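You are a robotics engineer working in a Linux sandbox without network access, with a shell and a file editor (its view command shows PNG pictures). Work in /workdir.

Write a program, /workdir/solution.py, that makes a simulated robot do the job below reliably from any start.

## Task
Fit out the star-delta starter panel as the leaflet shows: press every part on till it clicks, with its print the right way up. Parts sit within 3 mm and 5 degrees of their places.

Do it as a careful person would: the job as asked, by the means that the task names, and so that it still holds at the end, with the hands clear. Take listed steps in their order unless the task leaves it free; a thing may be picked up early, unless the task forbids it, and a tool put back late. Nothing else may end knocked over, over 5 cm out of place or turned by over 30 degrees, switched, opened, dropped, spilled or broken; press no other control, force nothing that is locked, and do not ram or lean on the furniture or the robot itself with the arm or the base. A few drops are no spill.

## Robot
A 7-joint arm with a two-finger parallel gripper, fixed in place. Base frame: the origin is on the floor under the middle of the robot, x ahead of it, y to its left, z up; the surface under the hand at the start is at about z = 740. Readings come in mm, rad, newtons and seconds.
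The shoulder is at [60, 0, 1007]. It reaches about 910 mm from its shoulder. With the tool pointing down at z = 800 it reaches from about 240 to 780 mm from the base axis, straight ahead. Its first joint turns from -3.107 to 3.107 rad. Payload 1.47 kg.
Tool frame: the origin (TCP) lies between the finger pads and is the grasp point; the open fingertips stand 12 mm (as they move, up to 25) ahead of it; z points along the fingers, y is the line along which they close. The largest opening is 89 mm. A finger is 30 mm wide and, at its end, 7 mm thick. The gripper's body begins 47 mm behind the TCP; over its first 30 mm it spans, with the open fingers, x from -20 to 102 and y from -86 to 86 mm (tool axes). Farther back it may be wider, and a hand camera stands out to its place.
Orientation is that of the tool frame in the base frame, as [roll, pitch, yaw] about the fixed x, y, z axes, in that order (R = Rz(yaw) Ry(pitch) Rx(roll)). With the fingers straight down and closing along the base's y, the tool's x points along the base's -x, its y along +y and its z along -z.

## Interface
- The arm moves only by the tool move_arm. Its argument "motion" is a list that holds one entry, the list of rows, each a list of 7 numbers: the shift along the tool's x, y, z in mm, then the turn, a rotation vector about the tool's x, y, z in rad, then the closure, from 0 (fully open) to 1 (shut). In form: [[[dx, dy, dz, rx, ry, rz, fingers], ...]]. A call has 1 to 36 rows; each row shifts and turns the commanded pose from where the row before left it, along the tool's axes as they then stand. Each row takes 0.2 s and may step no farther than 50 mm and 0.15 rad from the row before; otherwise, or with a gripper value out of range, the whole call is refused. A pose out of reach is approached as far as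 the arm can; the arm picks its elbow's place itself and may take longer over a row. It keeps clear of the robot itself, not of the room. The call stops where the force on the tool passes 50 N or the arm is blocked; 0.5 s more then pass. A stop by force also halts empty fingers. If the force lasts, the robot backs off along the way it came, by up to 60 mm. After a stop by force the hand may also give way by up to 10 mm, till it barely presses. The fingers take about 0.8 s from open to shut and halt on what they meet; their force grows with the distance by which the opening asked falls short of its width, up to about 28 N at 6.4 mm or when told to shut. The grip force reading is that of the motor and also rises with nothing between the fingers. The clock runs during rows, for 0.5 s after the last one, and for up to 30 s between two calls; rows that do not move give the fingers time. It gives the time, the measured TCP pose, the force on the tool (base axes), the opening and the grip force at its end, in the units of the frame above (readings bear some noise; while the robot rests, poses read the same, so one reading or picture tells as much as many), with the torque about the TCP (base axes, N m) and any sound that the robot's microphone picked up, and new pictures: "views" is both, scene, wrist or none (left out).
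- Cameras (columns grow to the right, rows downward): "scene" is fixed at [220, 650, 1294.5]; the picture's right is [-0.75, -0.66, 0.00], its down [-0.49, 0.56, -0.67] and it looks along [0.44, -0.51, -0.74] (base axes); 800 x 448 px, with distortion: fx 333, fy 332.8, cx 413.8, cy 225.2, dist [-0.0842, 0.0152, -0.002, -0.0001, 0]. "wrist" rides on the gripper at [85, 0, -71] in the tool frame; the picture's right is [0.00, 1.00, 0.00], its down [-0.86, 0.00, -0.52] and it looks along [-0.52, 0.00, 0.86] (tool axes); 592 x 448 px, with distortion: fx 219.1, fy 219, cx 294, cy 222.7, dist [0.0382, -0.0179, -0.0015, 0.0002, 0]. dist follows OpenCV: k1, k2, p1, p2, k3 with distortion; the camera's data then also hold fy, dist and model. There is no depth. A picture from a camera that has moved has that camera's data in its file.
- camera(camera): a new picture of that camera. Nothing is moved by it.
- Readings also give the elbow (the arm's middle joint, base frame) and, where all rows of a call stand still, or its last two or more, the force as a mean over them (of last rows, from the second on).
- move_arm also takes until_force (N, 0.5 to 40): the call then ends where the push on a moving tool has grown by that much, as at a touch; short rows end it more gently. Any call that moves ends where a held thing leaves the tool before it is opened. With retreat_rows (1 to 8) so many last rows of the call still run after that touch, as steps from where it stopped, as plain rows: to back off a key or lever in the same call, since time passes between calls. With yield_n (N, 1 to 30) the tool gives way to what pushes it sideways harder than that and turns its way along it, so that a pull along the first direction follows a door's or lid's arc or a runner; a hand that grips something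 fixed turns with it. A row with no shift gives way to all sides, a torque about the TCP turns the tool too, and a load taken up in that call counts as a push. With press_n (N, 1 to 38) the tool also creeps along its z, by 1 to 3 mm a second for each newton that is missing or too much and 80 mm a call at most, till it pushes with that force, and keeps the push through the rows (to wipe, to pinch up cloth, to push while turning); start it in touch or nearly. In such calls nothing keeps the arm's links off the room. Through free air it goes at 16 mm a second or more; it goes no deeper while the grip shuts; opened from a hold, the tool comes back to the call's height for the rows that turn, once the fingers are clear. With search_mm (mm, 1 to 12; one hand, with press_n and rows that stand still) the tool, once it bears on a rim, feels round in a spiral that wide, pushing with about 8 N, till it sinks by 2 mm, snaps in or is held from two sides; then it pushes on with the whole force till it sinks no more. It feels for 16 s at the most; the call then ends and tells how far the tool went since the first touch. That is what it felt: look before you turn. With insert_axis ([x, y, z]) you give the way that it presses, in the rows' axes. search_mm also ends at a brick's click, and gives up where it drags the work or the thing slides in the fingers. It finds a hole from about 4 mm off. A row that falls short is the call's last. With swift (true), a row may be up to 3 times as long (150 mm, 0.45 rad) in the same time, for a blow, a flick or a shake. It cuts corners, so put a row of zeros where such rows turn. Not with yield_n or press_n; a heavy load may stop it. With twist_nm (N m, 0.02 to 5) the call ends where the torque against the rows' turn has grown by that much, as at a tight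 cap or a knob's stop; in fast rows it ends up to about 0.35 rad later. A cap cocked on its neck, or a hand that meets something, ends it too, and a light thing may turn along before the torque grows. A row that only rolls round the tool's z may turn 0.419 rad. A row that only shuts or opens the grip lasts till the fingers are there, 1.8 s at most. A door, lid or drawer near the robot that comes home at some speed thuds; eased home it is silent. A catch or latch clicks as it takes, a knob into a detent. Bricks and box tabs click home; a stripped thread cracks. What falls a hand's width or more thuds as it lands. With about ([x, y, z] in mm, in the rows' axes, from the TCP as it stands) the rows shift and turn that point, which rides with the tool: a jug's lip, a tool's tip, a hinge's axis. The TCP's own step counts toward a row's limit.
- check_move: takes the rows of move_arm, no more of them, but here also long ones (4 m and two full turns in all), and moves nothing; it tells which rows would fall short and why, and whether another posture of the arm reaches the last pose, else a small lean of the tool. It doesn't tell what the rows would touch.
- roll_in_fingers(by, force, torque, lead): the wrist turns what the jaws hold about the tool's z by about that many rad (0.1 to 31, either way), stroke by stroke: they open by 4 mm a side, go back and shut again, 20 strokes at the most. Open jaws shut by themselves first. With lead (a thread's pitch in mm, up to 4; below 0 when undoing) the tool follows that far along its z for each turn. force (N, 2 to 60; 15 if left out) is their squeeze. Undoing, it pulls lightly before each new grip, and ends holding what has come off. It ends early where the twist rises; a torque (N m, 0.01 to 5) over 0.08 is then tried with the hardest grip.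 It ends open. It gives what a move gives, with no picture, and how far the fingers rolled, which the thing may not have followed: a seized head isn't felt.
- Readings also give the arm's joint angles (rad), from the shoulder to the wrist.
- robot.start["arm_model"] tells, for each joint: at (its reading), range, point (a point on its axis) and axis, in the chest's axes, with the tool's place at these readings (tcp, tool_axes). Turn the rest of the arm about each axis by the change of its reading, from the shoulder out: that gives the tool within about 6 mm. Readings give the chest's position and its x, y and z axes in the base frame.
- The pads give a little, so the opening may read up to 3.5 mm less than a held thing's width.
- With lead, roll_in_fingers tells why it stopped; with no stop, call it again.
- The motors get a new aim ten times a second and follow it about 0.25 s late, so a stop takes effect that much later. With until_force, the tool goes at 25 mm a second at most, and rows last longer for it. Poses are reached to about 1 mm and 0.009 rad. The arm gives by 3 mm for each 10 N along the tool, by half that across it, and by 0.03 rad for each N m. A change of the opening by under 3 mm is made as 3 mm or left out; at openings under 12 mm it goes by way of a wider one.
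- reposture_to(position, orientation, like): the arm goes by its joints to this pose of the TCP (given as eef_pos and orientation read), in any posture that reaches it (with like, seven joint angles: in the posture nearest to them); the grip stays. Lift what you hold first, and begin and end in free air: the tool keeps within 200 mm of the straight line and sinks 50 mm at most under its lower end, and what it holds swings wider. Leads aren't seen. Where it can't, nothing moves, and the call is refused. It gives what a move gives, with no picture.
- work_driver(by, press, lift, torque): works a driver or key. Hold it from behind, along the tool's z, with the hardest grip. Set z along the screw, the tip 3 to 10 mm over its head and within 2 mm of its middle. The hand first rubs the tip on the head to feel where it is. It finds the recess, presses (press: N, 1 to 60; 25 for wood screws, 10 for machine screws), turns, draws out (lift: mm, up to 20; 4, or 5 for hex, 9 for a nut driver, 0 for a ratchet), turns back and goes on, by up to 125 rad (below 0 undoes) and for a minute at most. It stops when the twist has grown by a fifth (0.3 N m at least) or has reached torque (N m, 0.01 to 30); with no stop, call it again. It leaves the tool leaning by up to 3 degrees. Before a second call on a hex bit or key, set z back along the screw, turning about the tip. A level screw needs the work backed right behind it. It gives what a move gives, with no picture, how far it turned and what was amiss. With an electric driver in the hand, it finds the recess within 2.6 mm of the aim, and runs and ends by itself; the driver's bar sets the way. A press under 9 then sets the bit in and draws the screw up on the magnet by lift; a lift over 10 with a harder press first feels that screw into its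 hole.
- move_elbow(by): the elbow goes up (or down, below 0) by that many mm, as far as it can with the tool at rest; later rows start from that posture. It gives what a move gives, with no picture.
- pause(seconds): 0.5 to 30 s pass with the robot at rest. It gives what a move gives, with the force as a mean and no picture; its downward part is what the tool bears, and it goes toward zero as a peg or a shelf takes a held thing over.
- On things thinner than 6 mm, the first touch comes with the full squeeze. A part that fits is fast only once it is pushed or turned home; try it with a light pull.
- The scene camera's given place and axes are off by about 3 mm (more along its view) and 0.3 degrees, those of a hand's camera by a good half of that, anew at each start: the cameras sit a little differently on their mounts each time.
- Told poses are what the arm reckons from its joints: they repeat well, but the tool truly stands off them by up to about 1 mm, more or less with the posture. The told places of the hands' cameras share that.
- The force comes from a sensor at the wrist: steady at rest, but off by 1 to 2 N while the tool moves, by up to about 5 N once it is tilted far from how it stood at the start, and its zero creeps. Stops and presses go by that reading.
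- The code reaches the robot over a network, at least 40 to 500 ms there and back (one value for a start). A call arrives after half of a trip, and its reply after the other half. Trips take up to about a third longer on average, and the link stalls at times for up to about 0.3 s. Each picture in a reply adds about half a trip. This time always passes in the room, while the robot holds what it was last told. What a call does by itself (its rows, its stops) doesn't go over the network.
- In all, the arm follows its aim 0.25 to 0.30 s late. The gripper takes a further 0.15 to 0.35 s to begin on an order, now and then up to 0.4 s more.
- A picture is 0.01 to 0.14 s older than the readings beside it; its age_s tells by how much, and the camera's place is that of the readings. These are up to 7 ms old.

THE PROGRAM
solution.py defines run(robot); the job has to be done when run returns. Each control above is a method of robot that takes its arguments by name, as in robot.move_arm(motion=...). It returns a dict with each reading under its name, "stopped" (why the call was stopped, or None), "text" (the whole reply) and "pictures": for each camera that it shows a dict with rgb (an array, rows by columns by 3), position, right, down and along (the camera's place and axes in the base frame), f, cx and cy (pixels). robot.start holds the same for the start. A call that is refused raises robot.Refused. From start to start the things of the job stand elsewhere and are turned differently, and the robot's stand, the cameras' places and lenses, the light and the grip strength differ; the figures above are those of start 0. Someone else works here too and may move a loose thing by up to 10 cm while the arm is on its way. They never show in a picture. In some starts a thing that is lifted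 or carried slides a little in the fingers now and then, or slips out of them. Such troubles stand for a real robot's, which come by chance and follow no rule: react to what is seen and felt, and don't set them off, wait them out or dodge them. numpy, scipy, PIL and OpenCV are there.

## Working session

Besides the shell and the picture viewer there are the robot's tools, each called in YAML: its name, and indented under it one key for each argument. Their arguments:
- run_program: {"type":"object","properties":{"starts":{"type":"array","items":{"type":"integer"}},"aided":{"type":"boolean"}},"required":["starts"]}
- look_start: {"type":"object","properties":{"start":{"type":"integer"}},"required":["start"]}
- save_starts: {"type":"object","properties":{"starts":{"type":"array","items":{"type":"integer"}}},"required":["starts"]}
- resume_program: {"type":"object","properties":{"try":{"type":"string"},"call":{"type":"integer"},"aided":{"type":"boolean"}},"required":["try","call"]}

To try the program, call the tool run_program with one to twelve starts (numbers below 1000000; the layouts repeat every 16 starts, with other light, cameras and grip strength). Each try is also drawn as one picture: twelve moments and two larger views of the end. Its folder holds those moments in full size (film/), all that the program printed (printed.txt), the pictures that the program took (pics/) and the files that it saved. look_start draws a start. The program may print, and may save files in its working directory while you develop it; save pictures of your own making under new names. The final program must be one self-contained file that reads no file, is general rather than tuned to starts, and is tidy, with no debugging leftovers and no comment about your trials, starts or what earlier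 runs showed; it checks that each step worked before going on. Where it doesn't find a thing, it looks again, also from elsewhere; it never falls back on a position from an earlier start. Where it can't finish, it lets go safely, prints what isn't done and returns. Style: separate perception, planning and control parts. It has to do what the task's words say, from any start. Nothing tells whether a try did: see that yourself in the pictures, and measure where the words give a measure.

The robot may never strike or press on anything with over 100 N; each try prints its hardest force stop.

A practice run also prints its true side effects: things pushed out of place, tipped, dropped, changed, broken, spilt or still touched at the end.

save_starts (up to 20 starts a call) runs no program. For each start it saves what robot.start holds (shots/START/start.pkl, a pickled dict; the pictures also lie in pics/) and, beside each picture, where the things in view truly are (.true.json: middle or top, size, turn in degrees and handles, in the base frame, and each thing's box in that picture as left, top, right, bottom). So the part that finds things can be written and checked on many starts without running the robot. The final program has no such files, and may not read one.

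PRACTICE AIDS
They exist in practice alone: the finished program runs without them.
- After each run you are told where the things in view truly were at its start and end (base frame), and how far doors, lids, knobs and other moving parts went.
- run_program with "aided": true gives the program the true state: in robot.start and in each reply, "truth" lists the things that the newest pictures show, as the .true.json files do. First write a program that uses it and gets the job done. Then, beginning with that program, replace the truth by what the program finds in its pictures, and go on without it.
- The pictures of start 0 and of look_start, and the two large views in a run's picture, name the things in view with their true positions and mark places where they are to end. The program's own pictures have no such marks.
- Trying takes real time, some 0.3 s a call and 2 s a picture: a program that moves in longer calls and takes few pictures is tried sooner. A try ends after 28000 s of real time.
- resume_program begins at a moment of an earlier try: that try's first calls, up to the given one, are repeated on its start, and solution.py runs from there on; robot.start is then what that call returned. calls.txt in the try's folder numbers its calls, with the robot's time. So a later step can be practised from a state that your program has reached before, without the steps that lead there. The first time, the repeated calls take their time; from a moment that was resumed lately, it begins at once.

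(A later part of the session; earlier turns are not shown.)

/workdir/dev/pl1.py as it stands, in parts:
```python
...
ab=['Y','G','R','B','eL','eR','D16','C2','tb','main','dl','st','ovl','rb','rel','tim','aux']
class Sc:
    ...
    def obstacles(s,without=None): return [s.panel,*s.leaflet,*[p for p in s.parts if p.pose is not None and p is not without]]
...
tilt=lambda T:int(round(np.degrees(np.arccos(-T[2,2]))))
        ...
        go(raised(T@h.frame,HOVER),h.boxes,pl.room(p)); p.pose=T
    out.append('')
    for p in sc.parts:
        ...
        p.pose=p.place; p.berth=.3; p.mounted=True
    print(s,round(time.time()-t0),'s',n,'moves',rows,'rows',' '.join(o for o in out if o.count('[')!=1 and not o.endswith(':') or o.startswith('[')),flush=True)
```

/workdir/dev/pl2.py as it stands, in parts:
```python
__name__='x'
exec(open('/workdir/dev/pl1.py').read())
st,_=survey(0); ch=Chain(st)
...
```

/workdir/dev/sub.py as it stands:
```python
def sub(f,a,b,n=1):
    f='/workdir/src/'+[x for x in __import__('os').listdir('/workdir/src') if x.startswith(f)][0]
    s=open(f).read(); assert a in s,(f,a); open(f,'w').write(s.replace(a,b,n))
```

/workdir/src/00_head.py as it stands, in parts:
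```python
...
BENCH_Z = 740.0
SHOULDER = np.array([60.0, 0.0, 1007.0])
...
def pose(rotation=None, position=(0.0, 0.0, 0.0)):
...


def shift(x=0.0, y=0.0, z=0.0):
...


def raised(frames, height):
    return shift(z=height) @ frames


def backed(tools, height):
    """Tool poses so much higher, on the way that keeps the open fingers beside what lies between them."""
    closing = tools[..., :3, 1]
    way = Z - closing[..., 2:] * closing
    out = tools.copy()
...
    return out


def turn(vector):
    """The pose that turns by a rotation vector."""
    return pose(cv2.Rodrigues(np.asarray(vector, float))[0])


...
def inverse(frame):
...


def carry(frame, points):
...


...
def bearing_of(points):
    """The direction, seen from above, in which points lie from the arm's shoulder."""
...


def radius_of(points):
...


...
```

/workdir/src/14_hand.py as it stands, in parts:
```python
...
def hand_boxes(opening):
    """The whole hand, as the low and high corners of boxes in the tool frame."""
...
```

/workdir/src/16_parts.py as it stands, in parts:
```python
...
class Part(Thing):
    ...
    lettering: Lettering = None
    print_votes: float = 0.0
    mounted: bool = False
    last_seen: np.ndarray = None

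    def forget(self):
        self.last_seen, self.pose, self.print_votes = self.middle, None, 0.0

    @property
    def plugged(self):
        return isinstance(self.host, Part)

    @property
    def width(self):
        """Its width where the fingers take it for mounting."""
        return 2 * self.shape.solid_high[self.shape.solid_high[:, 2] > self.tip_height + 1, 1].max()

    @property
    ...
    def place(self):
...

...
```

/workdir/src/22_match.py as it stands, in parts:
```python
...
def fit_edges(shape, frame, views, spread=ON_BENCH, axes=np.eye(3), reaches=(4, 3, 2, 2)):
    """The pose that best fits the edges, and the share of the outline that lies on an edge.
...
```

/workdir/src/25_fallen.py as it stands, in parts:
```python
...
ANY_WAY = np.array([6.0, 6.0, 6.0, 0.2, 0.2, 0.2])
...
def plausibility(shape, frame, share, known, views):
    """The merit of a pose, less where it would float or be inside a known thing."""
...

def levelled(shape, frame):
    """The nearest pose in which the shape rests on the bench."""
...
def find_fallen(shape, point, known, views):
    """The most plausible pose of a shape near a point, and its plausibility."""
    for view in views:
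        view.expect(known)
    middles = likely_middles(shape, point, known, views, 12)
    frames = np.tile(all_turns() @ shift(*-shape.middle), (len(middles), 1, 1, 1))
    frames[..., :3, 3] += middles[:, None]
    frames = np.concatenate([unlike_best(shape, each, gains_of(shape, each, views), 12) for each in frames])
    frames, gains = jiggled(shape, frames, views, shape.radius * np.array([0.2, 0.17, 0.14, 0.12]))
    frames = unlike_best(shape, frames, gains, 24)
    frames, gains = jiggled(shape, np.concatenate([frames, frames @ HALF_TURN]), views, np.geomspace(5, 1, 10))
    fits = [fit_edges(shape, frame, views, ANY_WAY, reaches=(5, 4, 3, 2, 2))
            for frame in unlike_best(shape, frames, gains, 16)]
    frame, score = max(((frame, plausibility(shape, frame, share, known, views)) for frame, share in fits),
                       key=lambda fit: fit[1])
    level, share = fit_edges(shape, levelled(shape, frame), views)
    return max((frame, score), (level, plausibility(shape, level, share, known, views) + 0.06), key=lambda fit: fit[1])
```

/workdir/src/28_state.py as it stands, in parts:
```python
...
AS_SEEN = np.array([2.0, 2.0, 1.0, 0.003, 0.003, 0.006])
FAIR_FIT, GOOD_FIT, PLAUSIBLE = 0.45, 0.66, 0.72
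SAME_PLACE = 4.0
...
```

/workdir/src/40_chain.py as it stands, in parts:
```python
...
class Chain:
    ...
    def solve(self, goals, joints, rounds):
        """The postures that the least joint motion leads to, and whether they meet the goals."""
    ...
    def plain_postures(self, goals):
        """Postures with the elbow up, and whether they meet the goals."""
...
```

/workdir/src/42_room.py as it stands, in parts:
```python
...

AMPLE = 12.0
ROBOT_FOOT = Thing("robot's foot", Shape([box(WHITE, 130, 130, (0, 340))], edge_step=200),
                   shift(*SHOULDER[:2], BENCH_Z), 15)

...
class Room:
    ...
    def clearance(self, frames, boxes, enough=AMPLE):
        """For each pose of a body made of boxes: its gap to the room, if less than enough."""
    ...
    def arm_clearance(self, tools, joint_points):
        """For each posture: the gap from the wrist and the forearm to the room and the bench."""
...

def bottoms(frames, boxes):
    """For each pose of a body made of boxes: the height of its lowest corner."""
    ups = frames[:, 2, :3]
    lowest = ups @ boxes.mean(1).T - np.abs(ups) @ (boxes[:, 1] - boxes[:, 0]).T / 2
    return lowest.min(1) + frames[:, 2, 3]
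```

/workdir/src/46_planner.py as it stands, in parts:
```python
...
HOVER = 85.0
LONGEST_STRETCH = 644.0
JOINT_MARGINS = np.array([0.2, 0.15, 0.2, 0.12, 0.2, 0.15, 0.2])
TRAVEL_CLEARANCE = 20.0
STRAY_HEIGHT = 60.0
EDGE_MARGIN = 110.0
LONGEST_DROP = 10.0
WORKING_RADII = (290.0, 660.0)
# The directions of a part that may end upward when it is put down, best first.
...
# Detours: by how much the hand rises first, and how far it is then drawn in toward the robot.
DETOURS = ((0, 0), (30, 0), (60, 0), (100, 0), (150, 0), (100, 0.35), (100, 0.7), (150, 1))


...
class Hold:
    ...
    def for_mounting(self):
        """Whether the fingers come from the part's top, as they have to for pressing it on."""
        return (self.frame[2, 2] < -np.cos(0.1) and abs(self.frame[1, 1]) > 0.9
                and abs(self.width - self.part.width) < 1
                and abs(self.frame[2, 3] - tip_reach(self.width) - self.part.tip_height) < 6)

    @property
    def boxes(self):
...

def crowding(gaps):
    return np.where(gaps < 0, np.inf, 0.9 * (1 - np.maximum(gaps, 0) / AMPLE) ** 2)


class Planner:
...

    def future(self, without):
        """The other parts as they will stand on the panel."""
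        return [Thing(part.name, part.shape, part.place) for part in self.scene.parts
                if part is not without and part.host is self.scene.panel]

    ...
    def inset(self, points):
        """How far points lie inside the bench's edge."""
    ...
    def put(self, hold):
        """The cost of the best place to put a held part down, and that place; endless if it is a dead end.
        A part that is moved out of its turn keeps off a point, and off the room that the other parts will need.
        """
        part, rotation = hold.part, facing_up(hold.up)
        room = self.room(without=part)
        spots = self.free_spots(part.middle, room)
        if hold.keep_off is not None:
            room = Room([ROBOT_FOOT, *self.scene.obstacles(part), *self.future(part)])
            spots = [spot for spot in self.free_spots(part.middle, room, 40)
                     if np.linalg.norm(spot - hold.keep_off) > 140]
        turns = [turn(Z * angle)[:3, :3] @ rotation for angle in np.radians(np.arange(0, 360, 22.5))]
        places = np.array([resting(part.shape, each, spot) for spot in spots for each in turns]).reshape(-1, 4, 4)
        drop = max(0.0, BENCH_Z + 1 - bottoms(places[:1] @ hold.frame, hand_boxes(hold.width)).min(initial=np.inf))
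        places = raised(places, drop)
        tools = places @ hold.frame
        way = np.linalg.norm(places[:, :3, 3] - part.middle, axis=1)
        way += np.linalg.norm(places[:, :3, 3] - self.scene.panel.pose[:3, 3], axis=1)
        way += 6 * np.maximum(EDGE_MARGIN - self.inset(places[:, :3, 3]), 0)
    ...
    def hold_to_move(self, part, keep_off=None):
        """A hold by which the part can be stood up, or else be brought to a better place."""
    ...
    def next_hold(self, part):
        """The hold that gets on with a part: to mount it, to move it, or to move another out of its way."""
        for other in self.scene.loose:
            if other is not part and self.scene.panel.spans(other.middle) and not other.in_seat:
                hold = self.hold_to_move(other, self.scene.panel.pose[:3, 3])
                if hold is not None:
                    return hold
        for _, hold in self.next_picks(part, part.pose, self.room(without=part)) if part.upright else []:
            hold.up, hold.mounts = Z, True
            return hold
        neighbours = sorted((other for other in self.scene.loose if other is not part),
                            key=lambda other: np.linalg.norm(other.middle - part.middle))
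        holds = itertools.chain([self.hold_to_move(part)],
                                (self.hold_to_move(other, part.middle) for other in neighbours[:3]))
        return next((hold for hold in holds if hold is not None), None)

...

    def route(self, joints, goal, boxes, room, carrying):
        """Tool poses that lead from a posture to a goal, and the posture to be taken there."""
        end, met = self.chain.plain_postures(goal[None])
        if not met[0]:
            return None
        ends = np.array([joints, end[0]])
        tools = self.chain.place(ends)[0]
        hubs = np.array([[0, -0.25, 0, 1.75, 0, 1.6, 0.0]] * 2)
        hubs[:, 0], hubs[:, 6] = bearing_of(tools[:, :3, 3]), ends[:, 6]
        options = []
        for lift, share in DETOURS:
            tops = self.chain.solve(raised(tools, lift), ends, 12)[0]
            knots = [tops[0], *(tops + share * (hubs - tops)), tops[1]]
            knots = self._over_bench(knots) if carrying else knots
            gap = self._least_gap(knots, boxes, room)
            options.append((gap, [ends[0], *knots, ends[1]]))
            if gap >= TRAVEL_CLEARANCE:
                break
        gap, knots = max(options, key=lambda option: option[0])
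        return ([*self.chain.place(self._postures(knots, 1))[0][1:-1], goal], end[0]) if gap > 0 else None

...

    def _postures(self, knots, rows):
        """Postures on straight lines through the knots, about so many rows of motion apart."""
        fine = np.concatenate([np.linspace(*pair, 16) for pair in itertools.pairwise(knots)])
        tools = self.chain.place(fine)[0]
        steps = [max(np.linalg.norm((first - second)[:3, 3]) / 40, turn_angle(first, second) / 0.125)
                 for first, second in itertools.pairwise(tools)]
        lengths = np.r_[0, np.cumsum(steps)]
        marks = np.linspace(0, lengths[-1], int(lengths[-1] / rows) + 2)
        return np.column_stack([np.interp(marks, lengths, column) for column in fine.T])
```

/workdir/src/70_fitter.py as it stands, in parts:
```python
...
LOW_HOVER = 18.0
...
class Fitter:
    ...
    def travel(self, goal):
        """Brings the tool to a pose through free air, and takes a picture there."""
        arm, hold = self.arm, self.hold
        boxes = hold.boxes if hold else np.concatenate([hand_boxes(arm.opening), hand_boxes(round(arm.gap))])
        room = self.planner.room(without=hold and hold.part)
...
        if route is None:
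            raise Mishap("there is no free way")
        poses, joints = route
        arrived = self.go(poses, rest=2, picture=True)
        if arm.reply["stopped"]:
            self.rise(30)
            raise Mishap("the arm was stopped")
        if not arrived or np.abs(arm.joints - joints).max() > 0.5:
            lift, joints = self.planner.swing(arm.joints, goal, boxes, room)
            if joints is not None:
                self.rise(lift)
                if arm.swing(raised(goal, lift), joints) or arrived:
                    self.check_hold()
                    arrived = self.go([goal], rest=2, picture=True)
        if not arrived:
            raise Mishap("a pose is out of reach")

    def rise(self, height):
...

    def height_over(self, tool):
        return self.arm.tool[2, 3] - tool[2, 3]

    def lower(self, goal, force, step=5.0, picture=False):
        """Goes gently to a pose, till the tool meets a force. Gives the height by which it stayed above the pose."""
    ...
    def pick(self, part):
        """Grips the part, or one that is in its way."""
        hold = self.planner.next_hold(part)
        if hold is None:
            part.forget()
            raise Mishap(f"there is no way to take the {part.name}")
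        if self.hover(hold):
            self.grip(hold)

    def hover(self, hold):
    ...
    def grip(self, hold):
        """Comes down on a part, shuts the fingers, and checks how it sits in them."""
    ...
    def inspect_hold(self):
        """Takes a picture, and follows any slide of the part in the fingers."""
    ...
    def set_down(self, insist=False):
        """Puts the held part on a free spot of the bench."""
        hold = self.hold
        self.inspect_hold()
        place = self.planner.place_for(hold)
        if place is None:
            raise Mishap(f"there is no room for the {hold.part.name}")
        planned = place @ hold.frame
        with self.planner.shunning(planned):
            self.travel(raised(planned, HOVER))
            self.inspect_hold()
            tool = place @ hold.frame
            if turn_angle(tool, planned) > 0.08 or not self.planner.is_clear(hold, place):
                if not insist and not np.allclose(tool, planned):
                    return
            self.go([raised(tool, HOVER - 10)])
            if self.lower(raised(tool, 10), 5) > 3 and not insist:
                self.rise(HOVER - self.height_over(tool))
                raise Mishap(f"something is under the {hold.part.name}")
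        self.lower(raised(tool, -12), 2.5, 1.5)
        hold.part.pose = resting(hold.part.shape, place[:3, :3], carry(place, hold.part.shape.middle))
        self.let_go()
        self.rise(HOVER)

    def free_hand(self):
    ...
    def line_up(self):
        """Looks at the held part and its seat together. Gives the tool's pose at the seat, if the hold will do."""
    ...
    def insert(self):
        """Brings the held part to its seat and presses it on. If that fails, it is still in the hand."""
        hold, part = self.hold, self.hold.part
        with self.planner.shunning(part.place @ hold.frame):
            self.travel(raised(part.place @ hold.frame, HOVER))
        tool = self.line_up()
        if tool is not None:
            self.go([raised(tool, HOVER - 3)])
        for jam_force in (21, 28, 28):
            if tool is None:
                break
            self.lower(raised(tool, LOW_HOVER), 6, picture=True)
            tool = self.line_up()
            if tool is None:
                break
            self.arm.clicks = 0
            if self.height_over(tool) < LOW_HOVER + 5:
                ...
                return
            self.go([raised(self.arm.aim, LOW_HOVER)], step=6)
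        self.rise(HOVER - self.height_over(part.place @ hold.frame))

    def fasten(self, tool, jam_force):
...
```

```bash
cd /workdir && cat > /tmp/ed4.py <<'EOF'
exec(open('/workdir/dev/sub.py').read())
def cut(prefix,a,b,new):
    import glob
    f=glob.glob('/workdir/src/'+prefix+'*')[0]; s=open(f).read(); i=s.index(a); j=s.index(b,i+1) if b else len(s); open(f,'w').write(s[:i]+new+s[j:])
cut('00','def raised(','def turn(','''def raised(frames, height):
    out = frames.copy()
    out[..., 2, 3] += height
    return out


def backed(tools, height):
    """Tool poses so much higher, on the way that keeps the open fingers beside what lies between them."""
    closing = tools[..., :3, 1]
    way = Z - closing[..., 2:] * closing
    out = tools.copy()
    out[..., :3, 3] += height * way / np.maximum(way[..., 2:], 0.5)
    return out


''')
sub('28','0.45, 0.66, 0.72','0.45, 0.66, 0.6')
sub('25','''    frame, score = max(((frame, plausibility(shape, frame, share, known, views)) for frame, share in fits),
                       key=lambda fit: fit[1])
    level, share = fit_edges(shape, levelled(shape, frame), views)
    return max((frame, score), (level, plausibility(shape, level, share, known, views) + 0.06), key=lambda fit: fit[1])
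''','''    best, share = max(fits, key=lambda fit: plausibility(shape, *fit, known, views))
    squared = pose(levelled(shape, best)[:3, :3]) @ shift(*-shape.middle)
    fits = [(*fit_edges(shape, levelled(shape, best), views), 0.06), (best, share, 0),
            (*fit_edges(shape, shift(*carry(best, shape.middle)) @ squared, views, ANY_WAY), 0)]
    return max(((frame, plausibility(shape, frame, share, known, views) + bonus) for frame, share, bonus in fits),
               key=lambda fit: fit[1])
''')
# room
sub('42','''AMPLE = 12.0
''','''AMPLE = 12.0
TRAVEL_CLEARANCE = 20.0
''')
sub('42','''def bottoms(frames, boxes):''','''class Airspace(Room):
    """The room over a floor, for the travel of a body: pairs of a pose in the tool frame and boxes."""

    def __init__(self, things, body, floor):
        super().__init__(things)
        self.body, self.floor = body, floor

    def heights(self, tools):
        """For each tool pose: how far the body is over the floor."""
        return np.min([bottoms(tools @ frame, boxes) for frame, boxes in self.body], 0) - self.floor

    def gaps(self, tools):
        """For each tool pose: the body's gap to the things and the floor, if less than enough for travel."""
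        return np.min([self.heights(tools),
                       *(self.clearance(tools @ frame, boxes, TRAVEL_CLEARANCE) for frame, boxes in self.body)], 0)

    def headroom(self, tools):
        """For each tool pose: by how much it has to rise to be just free for travel; endless if no height will do."""
        lifts, tight = TRAVEL_CLEARANCE + 0.1 - self.heights(tools), np.arange(len(tools))
        for _ in range(20):
            tight = tight[self.gaps(raised(tools[tight], lifts[tight])) < TRAVEL_CLEARANCE]
            if len(tight) == 0:
                break
            lifts[tight] += 7
        lifts[tight] = np.inf
        return lifts


def bottoms(frames, boxes):''')
# planner
sub('46','''TRAVEL_CLEARANCE = 20.0
STRAY_HEIGHT = 60.0
''','''# The empty hand passes over any part that may have been moved. A part is carried low, so that it can't fall far.
STRAY_HEIGHT, CARRY_HEIGHT = 60.0, 12.0
''')
sub('46','''DETOURS = ((0, 0), (30, 0), (60, 0), (100, 0), (150, 0), (100, 0.35), (100, 0.7), (150, 1))
''','''DETOURS = ((0, 0), (30, 0), (60, 0), (100, 0), (150, 0), (100, 0.35), (150, 0.7), (200, 1))
# Low ways: how closely the tool keeps to an even arc round the robot, and how far that arc bulges for its length.
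LOW_WAYS = ((1, 0), (1, 0.15), (1, -0.15), (1, 0.35), (0.5, 0), (0, 0))
''')
cut('46','''    @property
    def boxes(self):''','\n\ndef crowding','')
sub('46','''self.part.tip_height) < 6)

''','''self.part.tip_height) < 6)
''')
sub('46','''    def future(self''','''    def airspace(self, hold, openings):
        """The room for the travel of the hand with a hold, or else of the empty hand at some openings."""
        if hold is None:
            boxes = np.concatenate([hand_boxes(opening) for opening in openings])
            return Airspace([ROBOT_FOOT, *self.scene.obstacles()], [(np.eye(4), boxes)], BENCH_Z + STRAY_HEIGHT)
        body = [(np.eye(4), hand_boxes(hold.width)), (inverse(hold.frame), hold.part.shape.boxes)]
        return Airspace([ROBOT_FOOT, *self.scene.obstacles(hold.part)], body, BENCH_Z + CARRY_HEIGHT)

    def headroom(self, hold, tool):
        """How far above a tool pose a held part is free for travel."""
        lift = self.airspace(hold, ()).headroom(tool[None])[0]
        return lift if np.isfinite(lift) else HOVER

    def future(self''')
sub('46','''        neighbours = sorted((other for other in self.scene.loose if other is not part),
                            key=lambda other: np.linalg.norm(other.middle - part.middle))
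        holds = itertools.chain([self.hold_to_move(part)],
                                (self.hold_to_move(other, part.middle) for other in neighbours[:3]))
''','''        ways = {other: np.linalg.norm(other.middle - part.middle) for other in self.scene.loose if other is not part}
        holds = itertools.chain([self.hold_to_move(part)], (self.hold_to_move(other, part.middle) for other
                                                            in sorted(ways, key=ways.get) if ways[other] < KEEP_OFF - 10))
''')
sub('46','hold.keep_off) > 140]','hold.keep_off) > KEEP_OFF]')
sub('46','''LONGEST_DROP = 10.0
''','''KEEP_OFF = 170.0
LONGEST_DROP = 10.0
''')
cut('46','    def route(','    def _postures(','''    def low_route(self, joints, goal, space):
        """Tool poses that lead to a goal, low and well inside the bench's edge; and the posture to be taken there."""
        end, met = self.chain.plain_postures(goal[None])
        postures = self._postures([joints, end[0]], 0.5)
        arc = self.chain.place(postures)[0]
        ends, count = arc[[0, -1], :3, 3], len(arc)
        bearings, radii = np.linspace(*bearing_of(ends), count), np.linspace(*radius_of(ends), count)
        bulges = np.linalg.norm(ends[1] - ends[0]) * np.sin(np.linspace(0, np.pi, count))
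        options = []
        for pull, bulge in LOW_WAYS if met[0] else ():
            even = SHOULDER[:2] + (radii + bulge * bulges)[:, None] * np.c_[np.cos(bearings), np.sin(bearings)]
            tools = arc.copy()
            tools[:, :2, 3] += pull * (even - arc[:, :2, 3])
            heights = tools[:, 2, 3] + space.headroom(tools)
            if not np.isfinite(heights).all():
                continue
            heights[[0, -1]] = np.maximum(heights[[0, -1]], ends[:, 2])
            ramp = -12.0 * np.maximum(np.abs(np.arange(-14, 15)) - 1, 0)
            tools[:, 2, 3] = ndimage.grey_dilation(heights, structure=ramp, mode="nearest")
            if self._can_follow(tools, postures, space):
                bounces = 1.5 * (space.heights(tools) + CARRY_HEIGHT)
                options.append(((np.exp(-self.inset(tools[:, :3, 3]) / bounces) + bounces / 3000).sum(), tools))
        if not options:
            return None
        tools = min(options, key=lambda option: option[0])[1]
        return [*tools[:-1:2], tools[-1], goal], end[0]

    def route(self, joints, goal, space):
        """Tool poses that lead to a goal along a line of postures; and the posture to be taken there."""
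        end, met = self.chain.plain_postures(goal[None])
        if not met[0]:
            return None
        ends = np.array([joints, end[0]])
        tools = self.chain.place(ends)[0]
        hubs = np.array([[0, -0.25, 0, 1.75, 0, 1.6, 0.0]] * 2)
        hubs[:, 0], hubs[:, 6] = bearing_of(tools[:, :3, 3]), ends[:, 6]
        options = []
        for lift, share in DETOURS:
            tops = self.chain.solve(raised(tools, lift), ends, 12)[0]
            knots = [tops[0], *(tops + share * (hubs - tops)), tops[1]]
            gap = self._least_gap(knots, space)
            options.append((gap, [ends[0], *knots, ends[1]]))
            if gap >= TRAVEL_CLEARANCE:
                break
        gap, knots = max(options, key=lambda option: option[0])
        return ([*self.chain.place(self._postures(knots, 1))[0][1:-1], goal], end[0]) if gap > 0 else None

    def swing(self, joints, goal, space):
        """For going to a goal by the joints: how far to rise first, and the posture that far above the goal."""
        tool = self.chain.place(joints[None])[0]
        for lift in (0, 25, 50, 100, 160):
            start, able = self.chain.solve(raised(tool, lift), joints[None], 12)
            end, met = self.chain.plain_postures(raised(goal[None], lift))
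            if able[0] and met[0] and self._least_gap(np.linspace(start[0], end[0], 4), space) > 8:
                return lift, end[0]
        return 0, None

    def _can_follow(self, tools, postures, space):
        """Whether the arm can take a row of poses smoothly, near these postures and clear of the room."""
        postures, met = self.chain.solve(tools, postures, 12)
        places, points, _ = self.chain.place(postures)
        return (met.all() and np.abs(np.diff(postures, axis=0)).max() < 0.25
                and np.linalg.norm(points[:, 5] - SHOULDER, axis=1).max() < LONGEST_STRETCH
                and space.arm_clearance(places, points).min() > 12)

    def _least_gap(self, knots, space):
        """The least gap of the hand and the arm on the way through some postures."""
        places, points, _ = self.chain.place(np.concatenate([self._postures(knots, 0.5), knots]))
        return min(space.gaps(places).min(), space.arm_clearance(places, points).min())

''')
# fitter
sub('70','''        arm, hold = self.arm, self.hold
        boxes = hold.boxes if hold else np.concatenate([hand_boxes(arm.opening), hand_boxes(round(arm.gap))])
        room = self.planner.room(without=hold and hold.part)
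        route = self.planner.route(arm.joints, goal, boxes, room, hold is not None)
''','''        arm, planner = self.arm, self.planner
        space = planner.airspace(self.hold, (arm.opening, round(arm.gap)))
        route = self.hold and planner.low_route(arm.joints, goal, space) or planner.route(arm.joints, goal, space)
''')
sub('70','self.planner.swing(arm.joints, goal, boxes, room)','planner.swing(arm.joints, goal, space)')
sub('70','''    def height_over(self''','''    def lift(self):
        """Raises the held part till it is free for travel."""
        self.rise(self.planner.headroom(self.hold, self.arm.aim))

    def bring_over(self, tool):
        """Carries the held part to just above where a tool pose would have it. Gives that height."""
        height = max(self.planner.headroom(self.hold, tool), 1.5 * LOW_HOVER)
        self.travel(raised(tool, height))
        return height

    def height_over(self''')
sub('70','''            self.travel(raised(planned, HOVER))
            self.inspect_hold()''','''            height = self.bring_over(planned)
            self.inspect_hold()''')
sub('70','''            self.go([raised(tool, HOVER - 10)])
            if self.lower(raised(tool, 10), 5) > 3 and not insist:
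                self.rise(HOVER - self.height_over(tool))
''','''            self.go([raised(tool, height)])
            if self.lower(raised(tool, 10), 5) > 3 and not insist:
                self.lift()
''')
sub('70','''            self.travel(raised(part.place @ hold.frame, HOVER))
        tool = self.line_up()
        if tool is not None:
            self.go([raised(tool, HOVER - 3)])
''','''            height = self.bring_over(part.place @ hold.frame)
        tool = self.line_up()
        if tool is not None:
            self.go([raised(tool, height - 3)])
''')
sub('70','''        self.rise(HOVER - self.height_over(part.place @ hold.frame))
''','''        self.lift()
''')
sub('70','''            self.rise(HOVER - self.height_over(tool))
            for other in''','''            self.lift()
            for other in''')
sub('70','''        self.rise(HOVER)
        if hold.mounts:''','''        self.lift()
        if hold.mounts:''')
sub('70','''                        self.grip(hold)
                        self.rise(HOVER)''','''                        self.grip(hold)
                        self.lift()''')
s=open('/workdir/dev/pl1.py').read()
i,j=s.index('    def go('),s.index("    out.append('')")
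s=s[:i]+'''    st_=dict(low=0,n=0,H=[],E=[])
    def go(T,h,op):
        global q,rows
        sp=pl.airspace(h,op); r=h and pl.low_route(q,T,sp); st_['n']+=bool(h); st_['low']+=bool(r); r=r or pl.route(q,T,sp)
        if r is None: out.append('NOROUTE'); q=ch.plain_postures(T[None])[0][0]; return
        q=r[1]; rows+=len(r[0])
        if h: P=np.array(r[0]); st_['H']+=list(sp.heights(P)+CARRY_HEIGHT); st_['E']+=list(pl.inset(P[:,:3,3]))
    def do(h,m):
        global n,q
        p=h.part; T=p.pose@h.frame; go(raised(T,HOVER),None,(h.opening,)); n+=1
        q=ch.solve(raised(T,pl.headroom(h,T))[None],q[None],12)[0][0]
        T=p.place if m else pl.put(h)[1]
        if not m: out[-1]+=f"[{ab[sc.parts.index(p)]+' ' if h.keep_off is not None else ''}{'xyz'[np.abs(h.frame[:3,1]).argmax()]}{'' if h.square else '~'}{h.width:.0f} {tilt(p.pose@h.frame)}>{tilt(T@h.frame)}]"
        go(raised(T@h.frame,max(27,pl.headroom(h,T@h.frame))),h,()); p.pose=T; q=ch.solve(raised(T@h.frame,HOVER)[None],q[None],12)[0][0]
'''+s[j:]
s=s.replace("'rows',' '.join","'rows','low %d/%d'%(st_['low'],st_['n']),'H',np.percentile(st_['H'],[25,50,75,95,100]).round(),'E',np.percentile(st_['E'],[0,2,10]).round(),' '.join")
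open('/workdir/dev/pl1.py','w').write(s)
EOF
python /tmp/ed4.py && (timeout 560 python dev/pl1.py 0 1 2 3 4 5 6 7 > /tmp/pl_a.txt 2>&1 & timeout 560 python dev/pl1.py 8 9 10 11 12 13 14 15 > /tmp/pl_b.txt 2>&1; wait); cat /tmp/pl_a.txt /tmp/pl_b.txt | sed 's/  */ /g' | cut -c1-125; grep -c -E "FAIL|NOROUTE|LOOP" /tmp/pl_a.txt /tmp/pl_b.txt
```

```text
0 10 s 32 moves 1175 rows low 32/32 H [ 32. 33. 60. 96. 116.] E [ 28. 79. 128.] [aux y40 30>60] B:[y58 0>0][y58 30>60] eR:[y3
1 11 s 32 moves 1285 rows low 32/32 H [ 32. 33. 53. 102. 116.] E [ 32. 65. 101.] eR:[y52 10>10][y36 40>50] tim:[y48 0>0][y48 
2 16 s 37 moves 1375 rows low 37/37 H [ 32. 33. 46. 102. 116.] E [ 48. 72. 110.] R:[y58 10>10][y58 40>50] B:[y58 10>10][y40 4
3 21 s 37 moves 1340 rows low 37/37 H [ 33. 34. 67. 102. 116.] E [ 16. 83. 108.] G:[y58 40>40][y58 40>50] eL:[y52 0>0][y36 40
4 27 s 37 moves 1378 rows low 37/37 H [ 32. 33. 57. 102. 116.] E [10. 68. 94.] G:[y58 40>40][y58 30>60] eL:[y52 0>0][y36 40>5
5 11 s 32 moves 1172 rows low 32/32 H [ 32. 34. 58. 102. 116.] E [ 23. 87. 129.] eL:[y36 20>20][y36 40>50] eR:[y52 0>0][y36 4
6 16 s 35 moves 1309 rows low 35/35 H [ 32. 33. 50. 95. 116.] E [ 31. 90. 109.] [G y58 30>30] eL:[y52 40>40][y36 40>50] eR:[y
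7 27 s 35 moves 1374 rows low 35/35 H [ 32. 33. 56. 102. 116.] E [ 22. 73. 114.] R:[y58 0>0][y40 40>50] eR:[y52 0>0][y36 40>5
8 19 s 37 moves 1322 rows low 37/37 H [ 32. 33. 60. 94. 116.] E [ 45. 85. 117.] G:[z48 20>20][y40 40>50] R:[y58 20>20][y40 50
9 17 s 37 moves 1350 rows low 37/37 H [ 32. 33. 46. 102. 166.] E [12. 60. 99.] G:[y58 0>0][y58 30>60] R:[y58 0>0][y40 40>50] 
10 14 s 34 moves 1338 rows low 34/34 H [ 32. 33. 46. 109. 116.] E [ 35. 86. 138.] R:[y58 20>20][y58 40>50] eL:[y36 0>0][y36 4
11 22 s 34 moves 1297 rows low 34/34 H [ 32. 34. 67. 102. 116.] E [ 22. 72. 141.] R:[y58 10>10][y58 30>60] eR:[y52 10>10][y36
12 13 s 29 moves 1194 rows low 29/29 H [ 32. 34. 65. 109. 116.] E [ 24. 92. 121.] D16:[y80 10>10][y80 40>50]
13 22 s 35 moves 1460 rows low 35/35 H [ 32. 34. 60. 102. 165.] E [ 41. 85. 112.] Y:[y58 0>0][y58 40>50] eL:[D16 y80 40>50][y
14 16 s 36 moves 1389 rows low 36/36 H [ 32. 34. 47. 101. 116.] E [ 25. 46. 106.] G:[y58 0>0][y58 30>60] R:[y58 0>0][y58 30>6
15 16 s 34 moves 1158 rows low 33/34 H [ 32. 34. 74. 112. 131.] E [ 7. 80. 112.] Y:[y58 10>10][y58 50>40] G:[y58 20>20][y40 5
/tmp/pl_a.txt:0
/tmp/pl_b.txt:0
```

```bash
cd /workdir && wc -l src/*.py && cat dev/build.sh
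```

```text
   142 src/00_head.py
   139 src/10_shapes.py
    80 src/12_models.py
    29 src/13_lettering.py
    32 src/14_hand.py
   128 src/16_parts.py
   176 src/20_view.py
   210 src/22_match.py
   154 src/24_scene.py
   103 src/25_fallen.py
    17 src/26_print.py
    56 src/27_slide.py
   153 src/28_state.py
    58 src/40_chain.py
    98 src/42_room.py
   101 src/44_grasps.py
   364 src/46_planner.py
    27 src/48_lookouts.py
   102 src/60_arm.py
   435 src/70_fitter.py
  2604 total
#!/bin/sh
# build.sh -> dev build (with logging tail); build.sh final -> clean file
cd /workdir
if [ "$1" = final ]; then cat src/*.py > solution.py; else cat src/*.py dev/tail.py > solution.py; fi
python -c "import ast;ast.parse(open('/workdir/solution.py').read())"; wc -l solution.py
```

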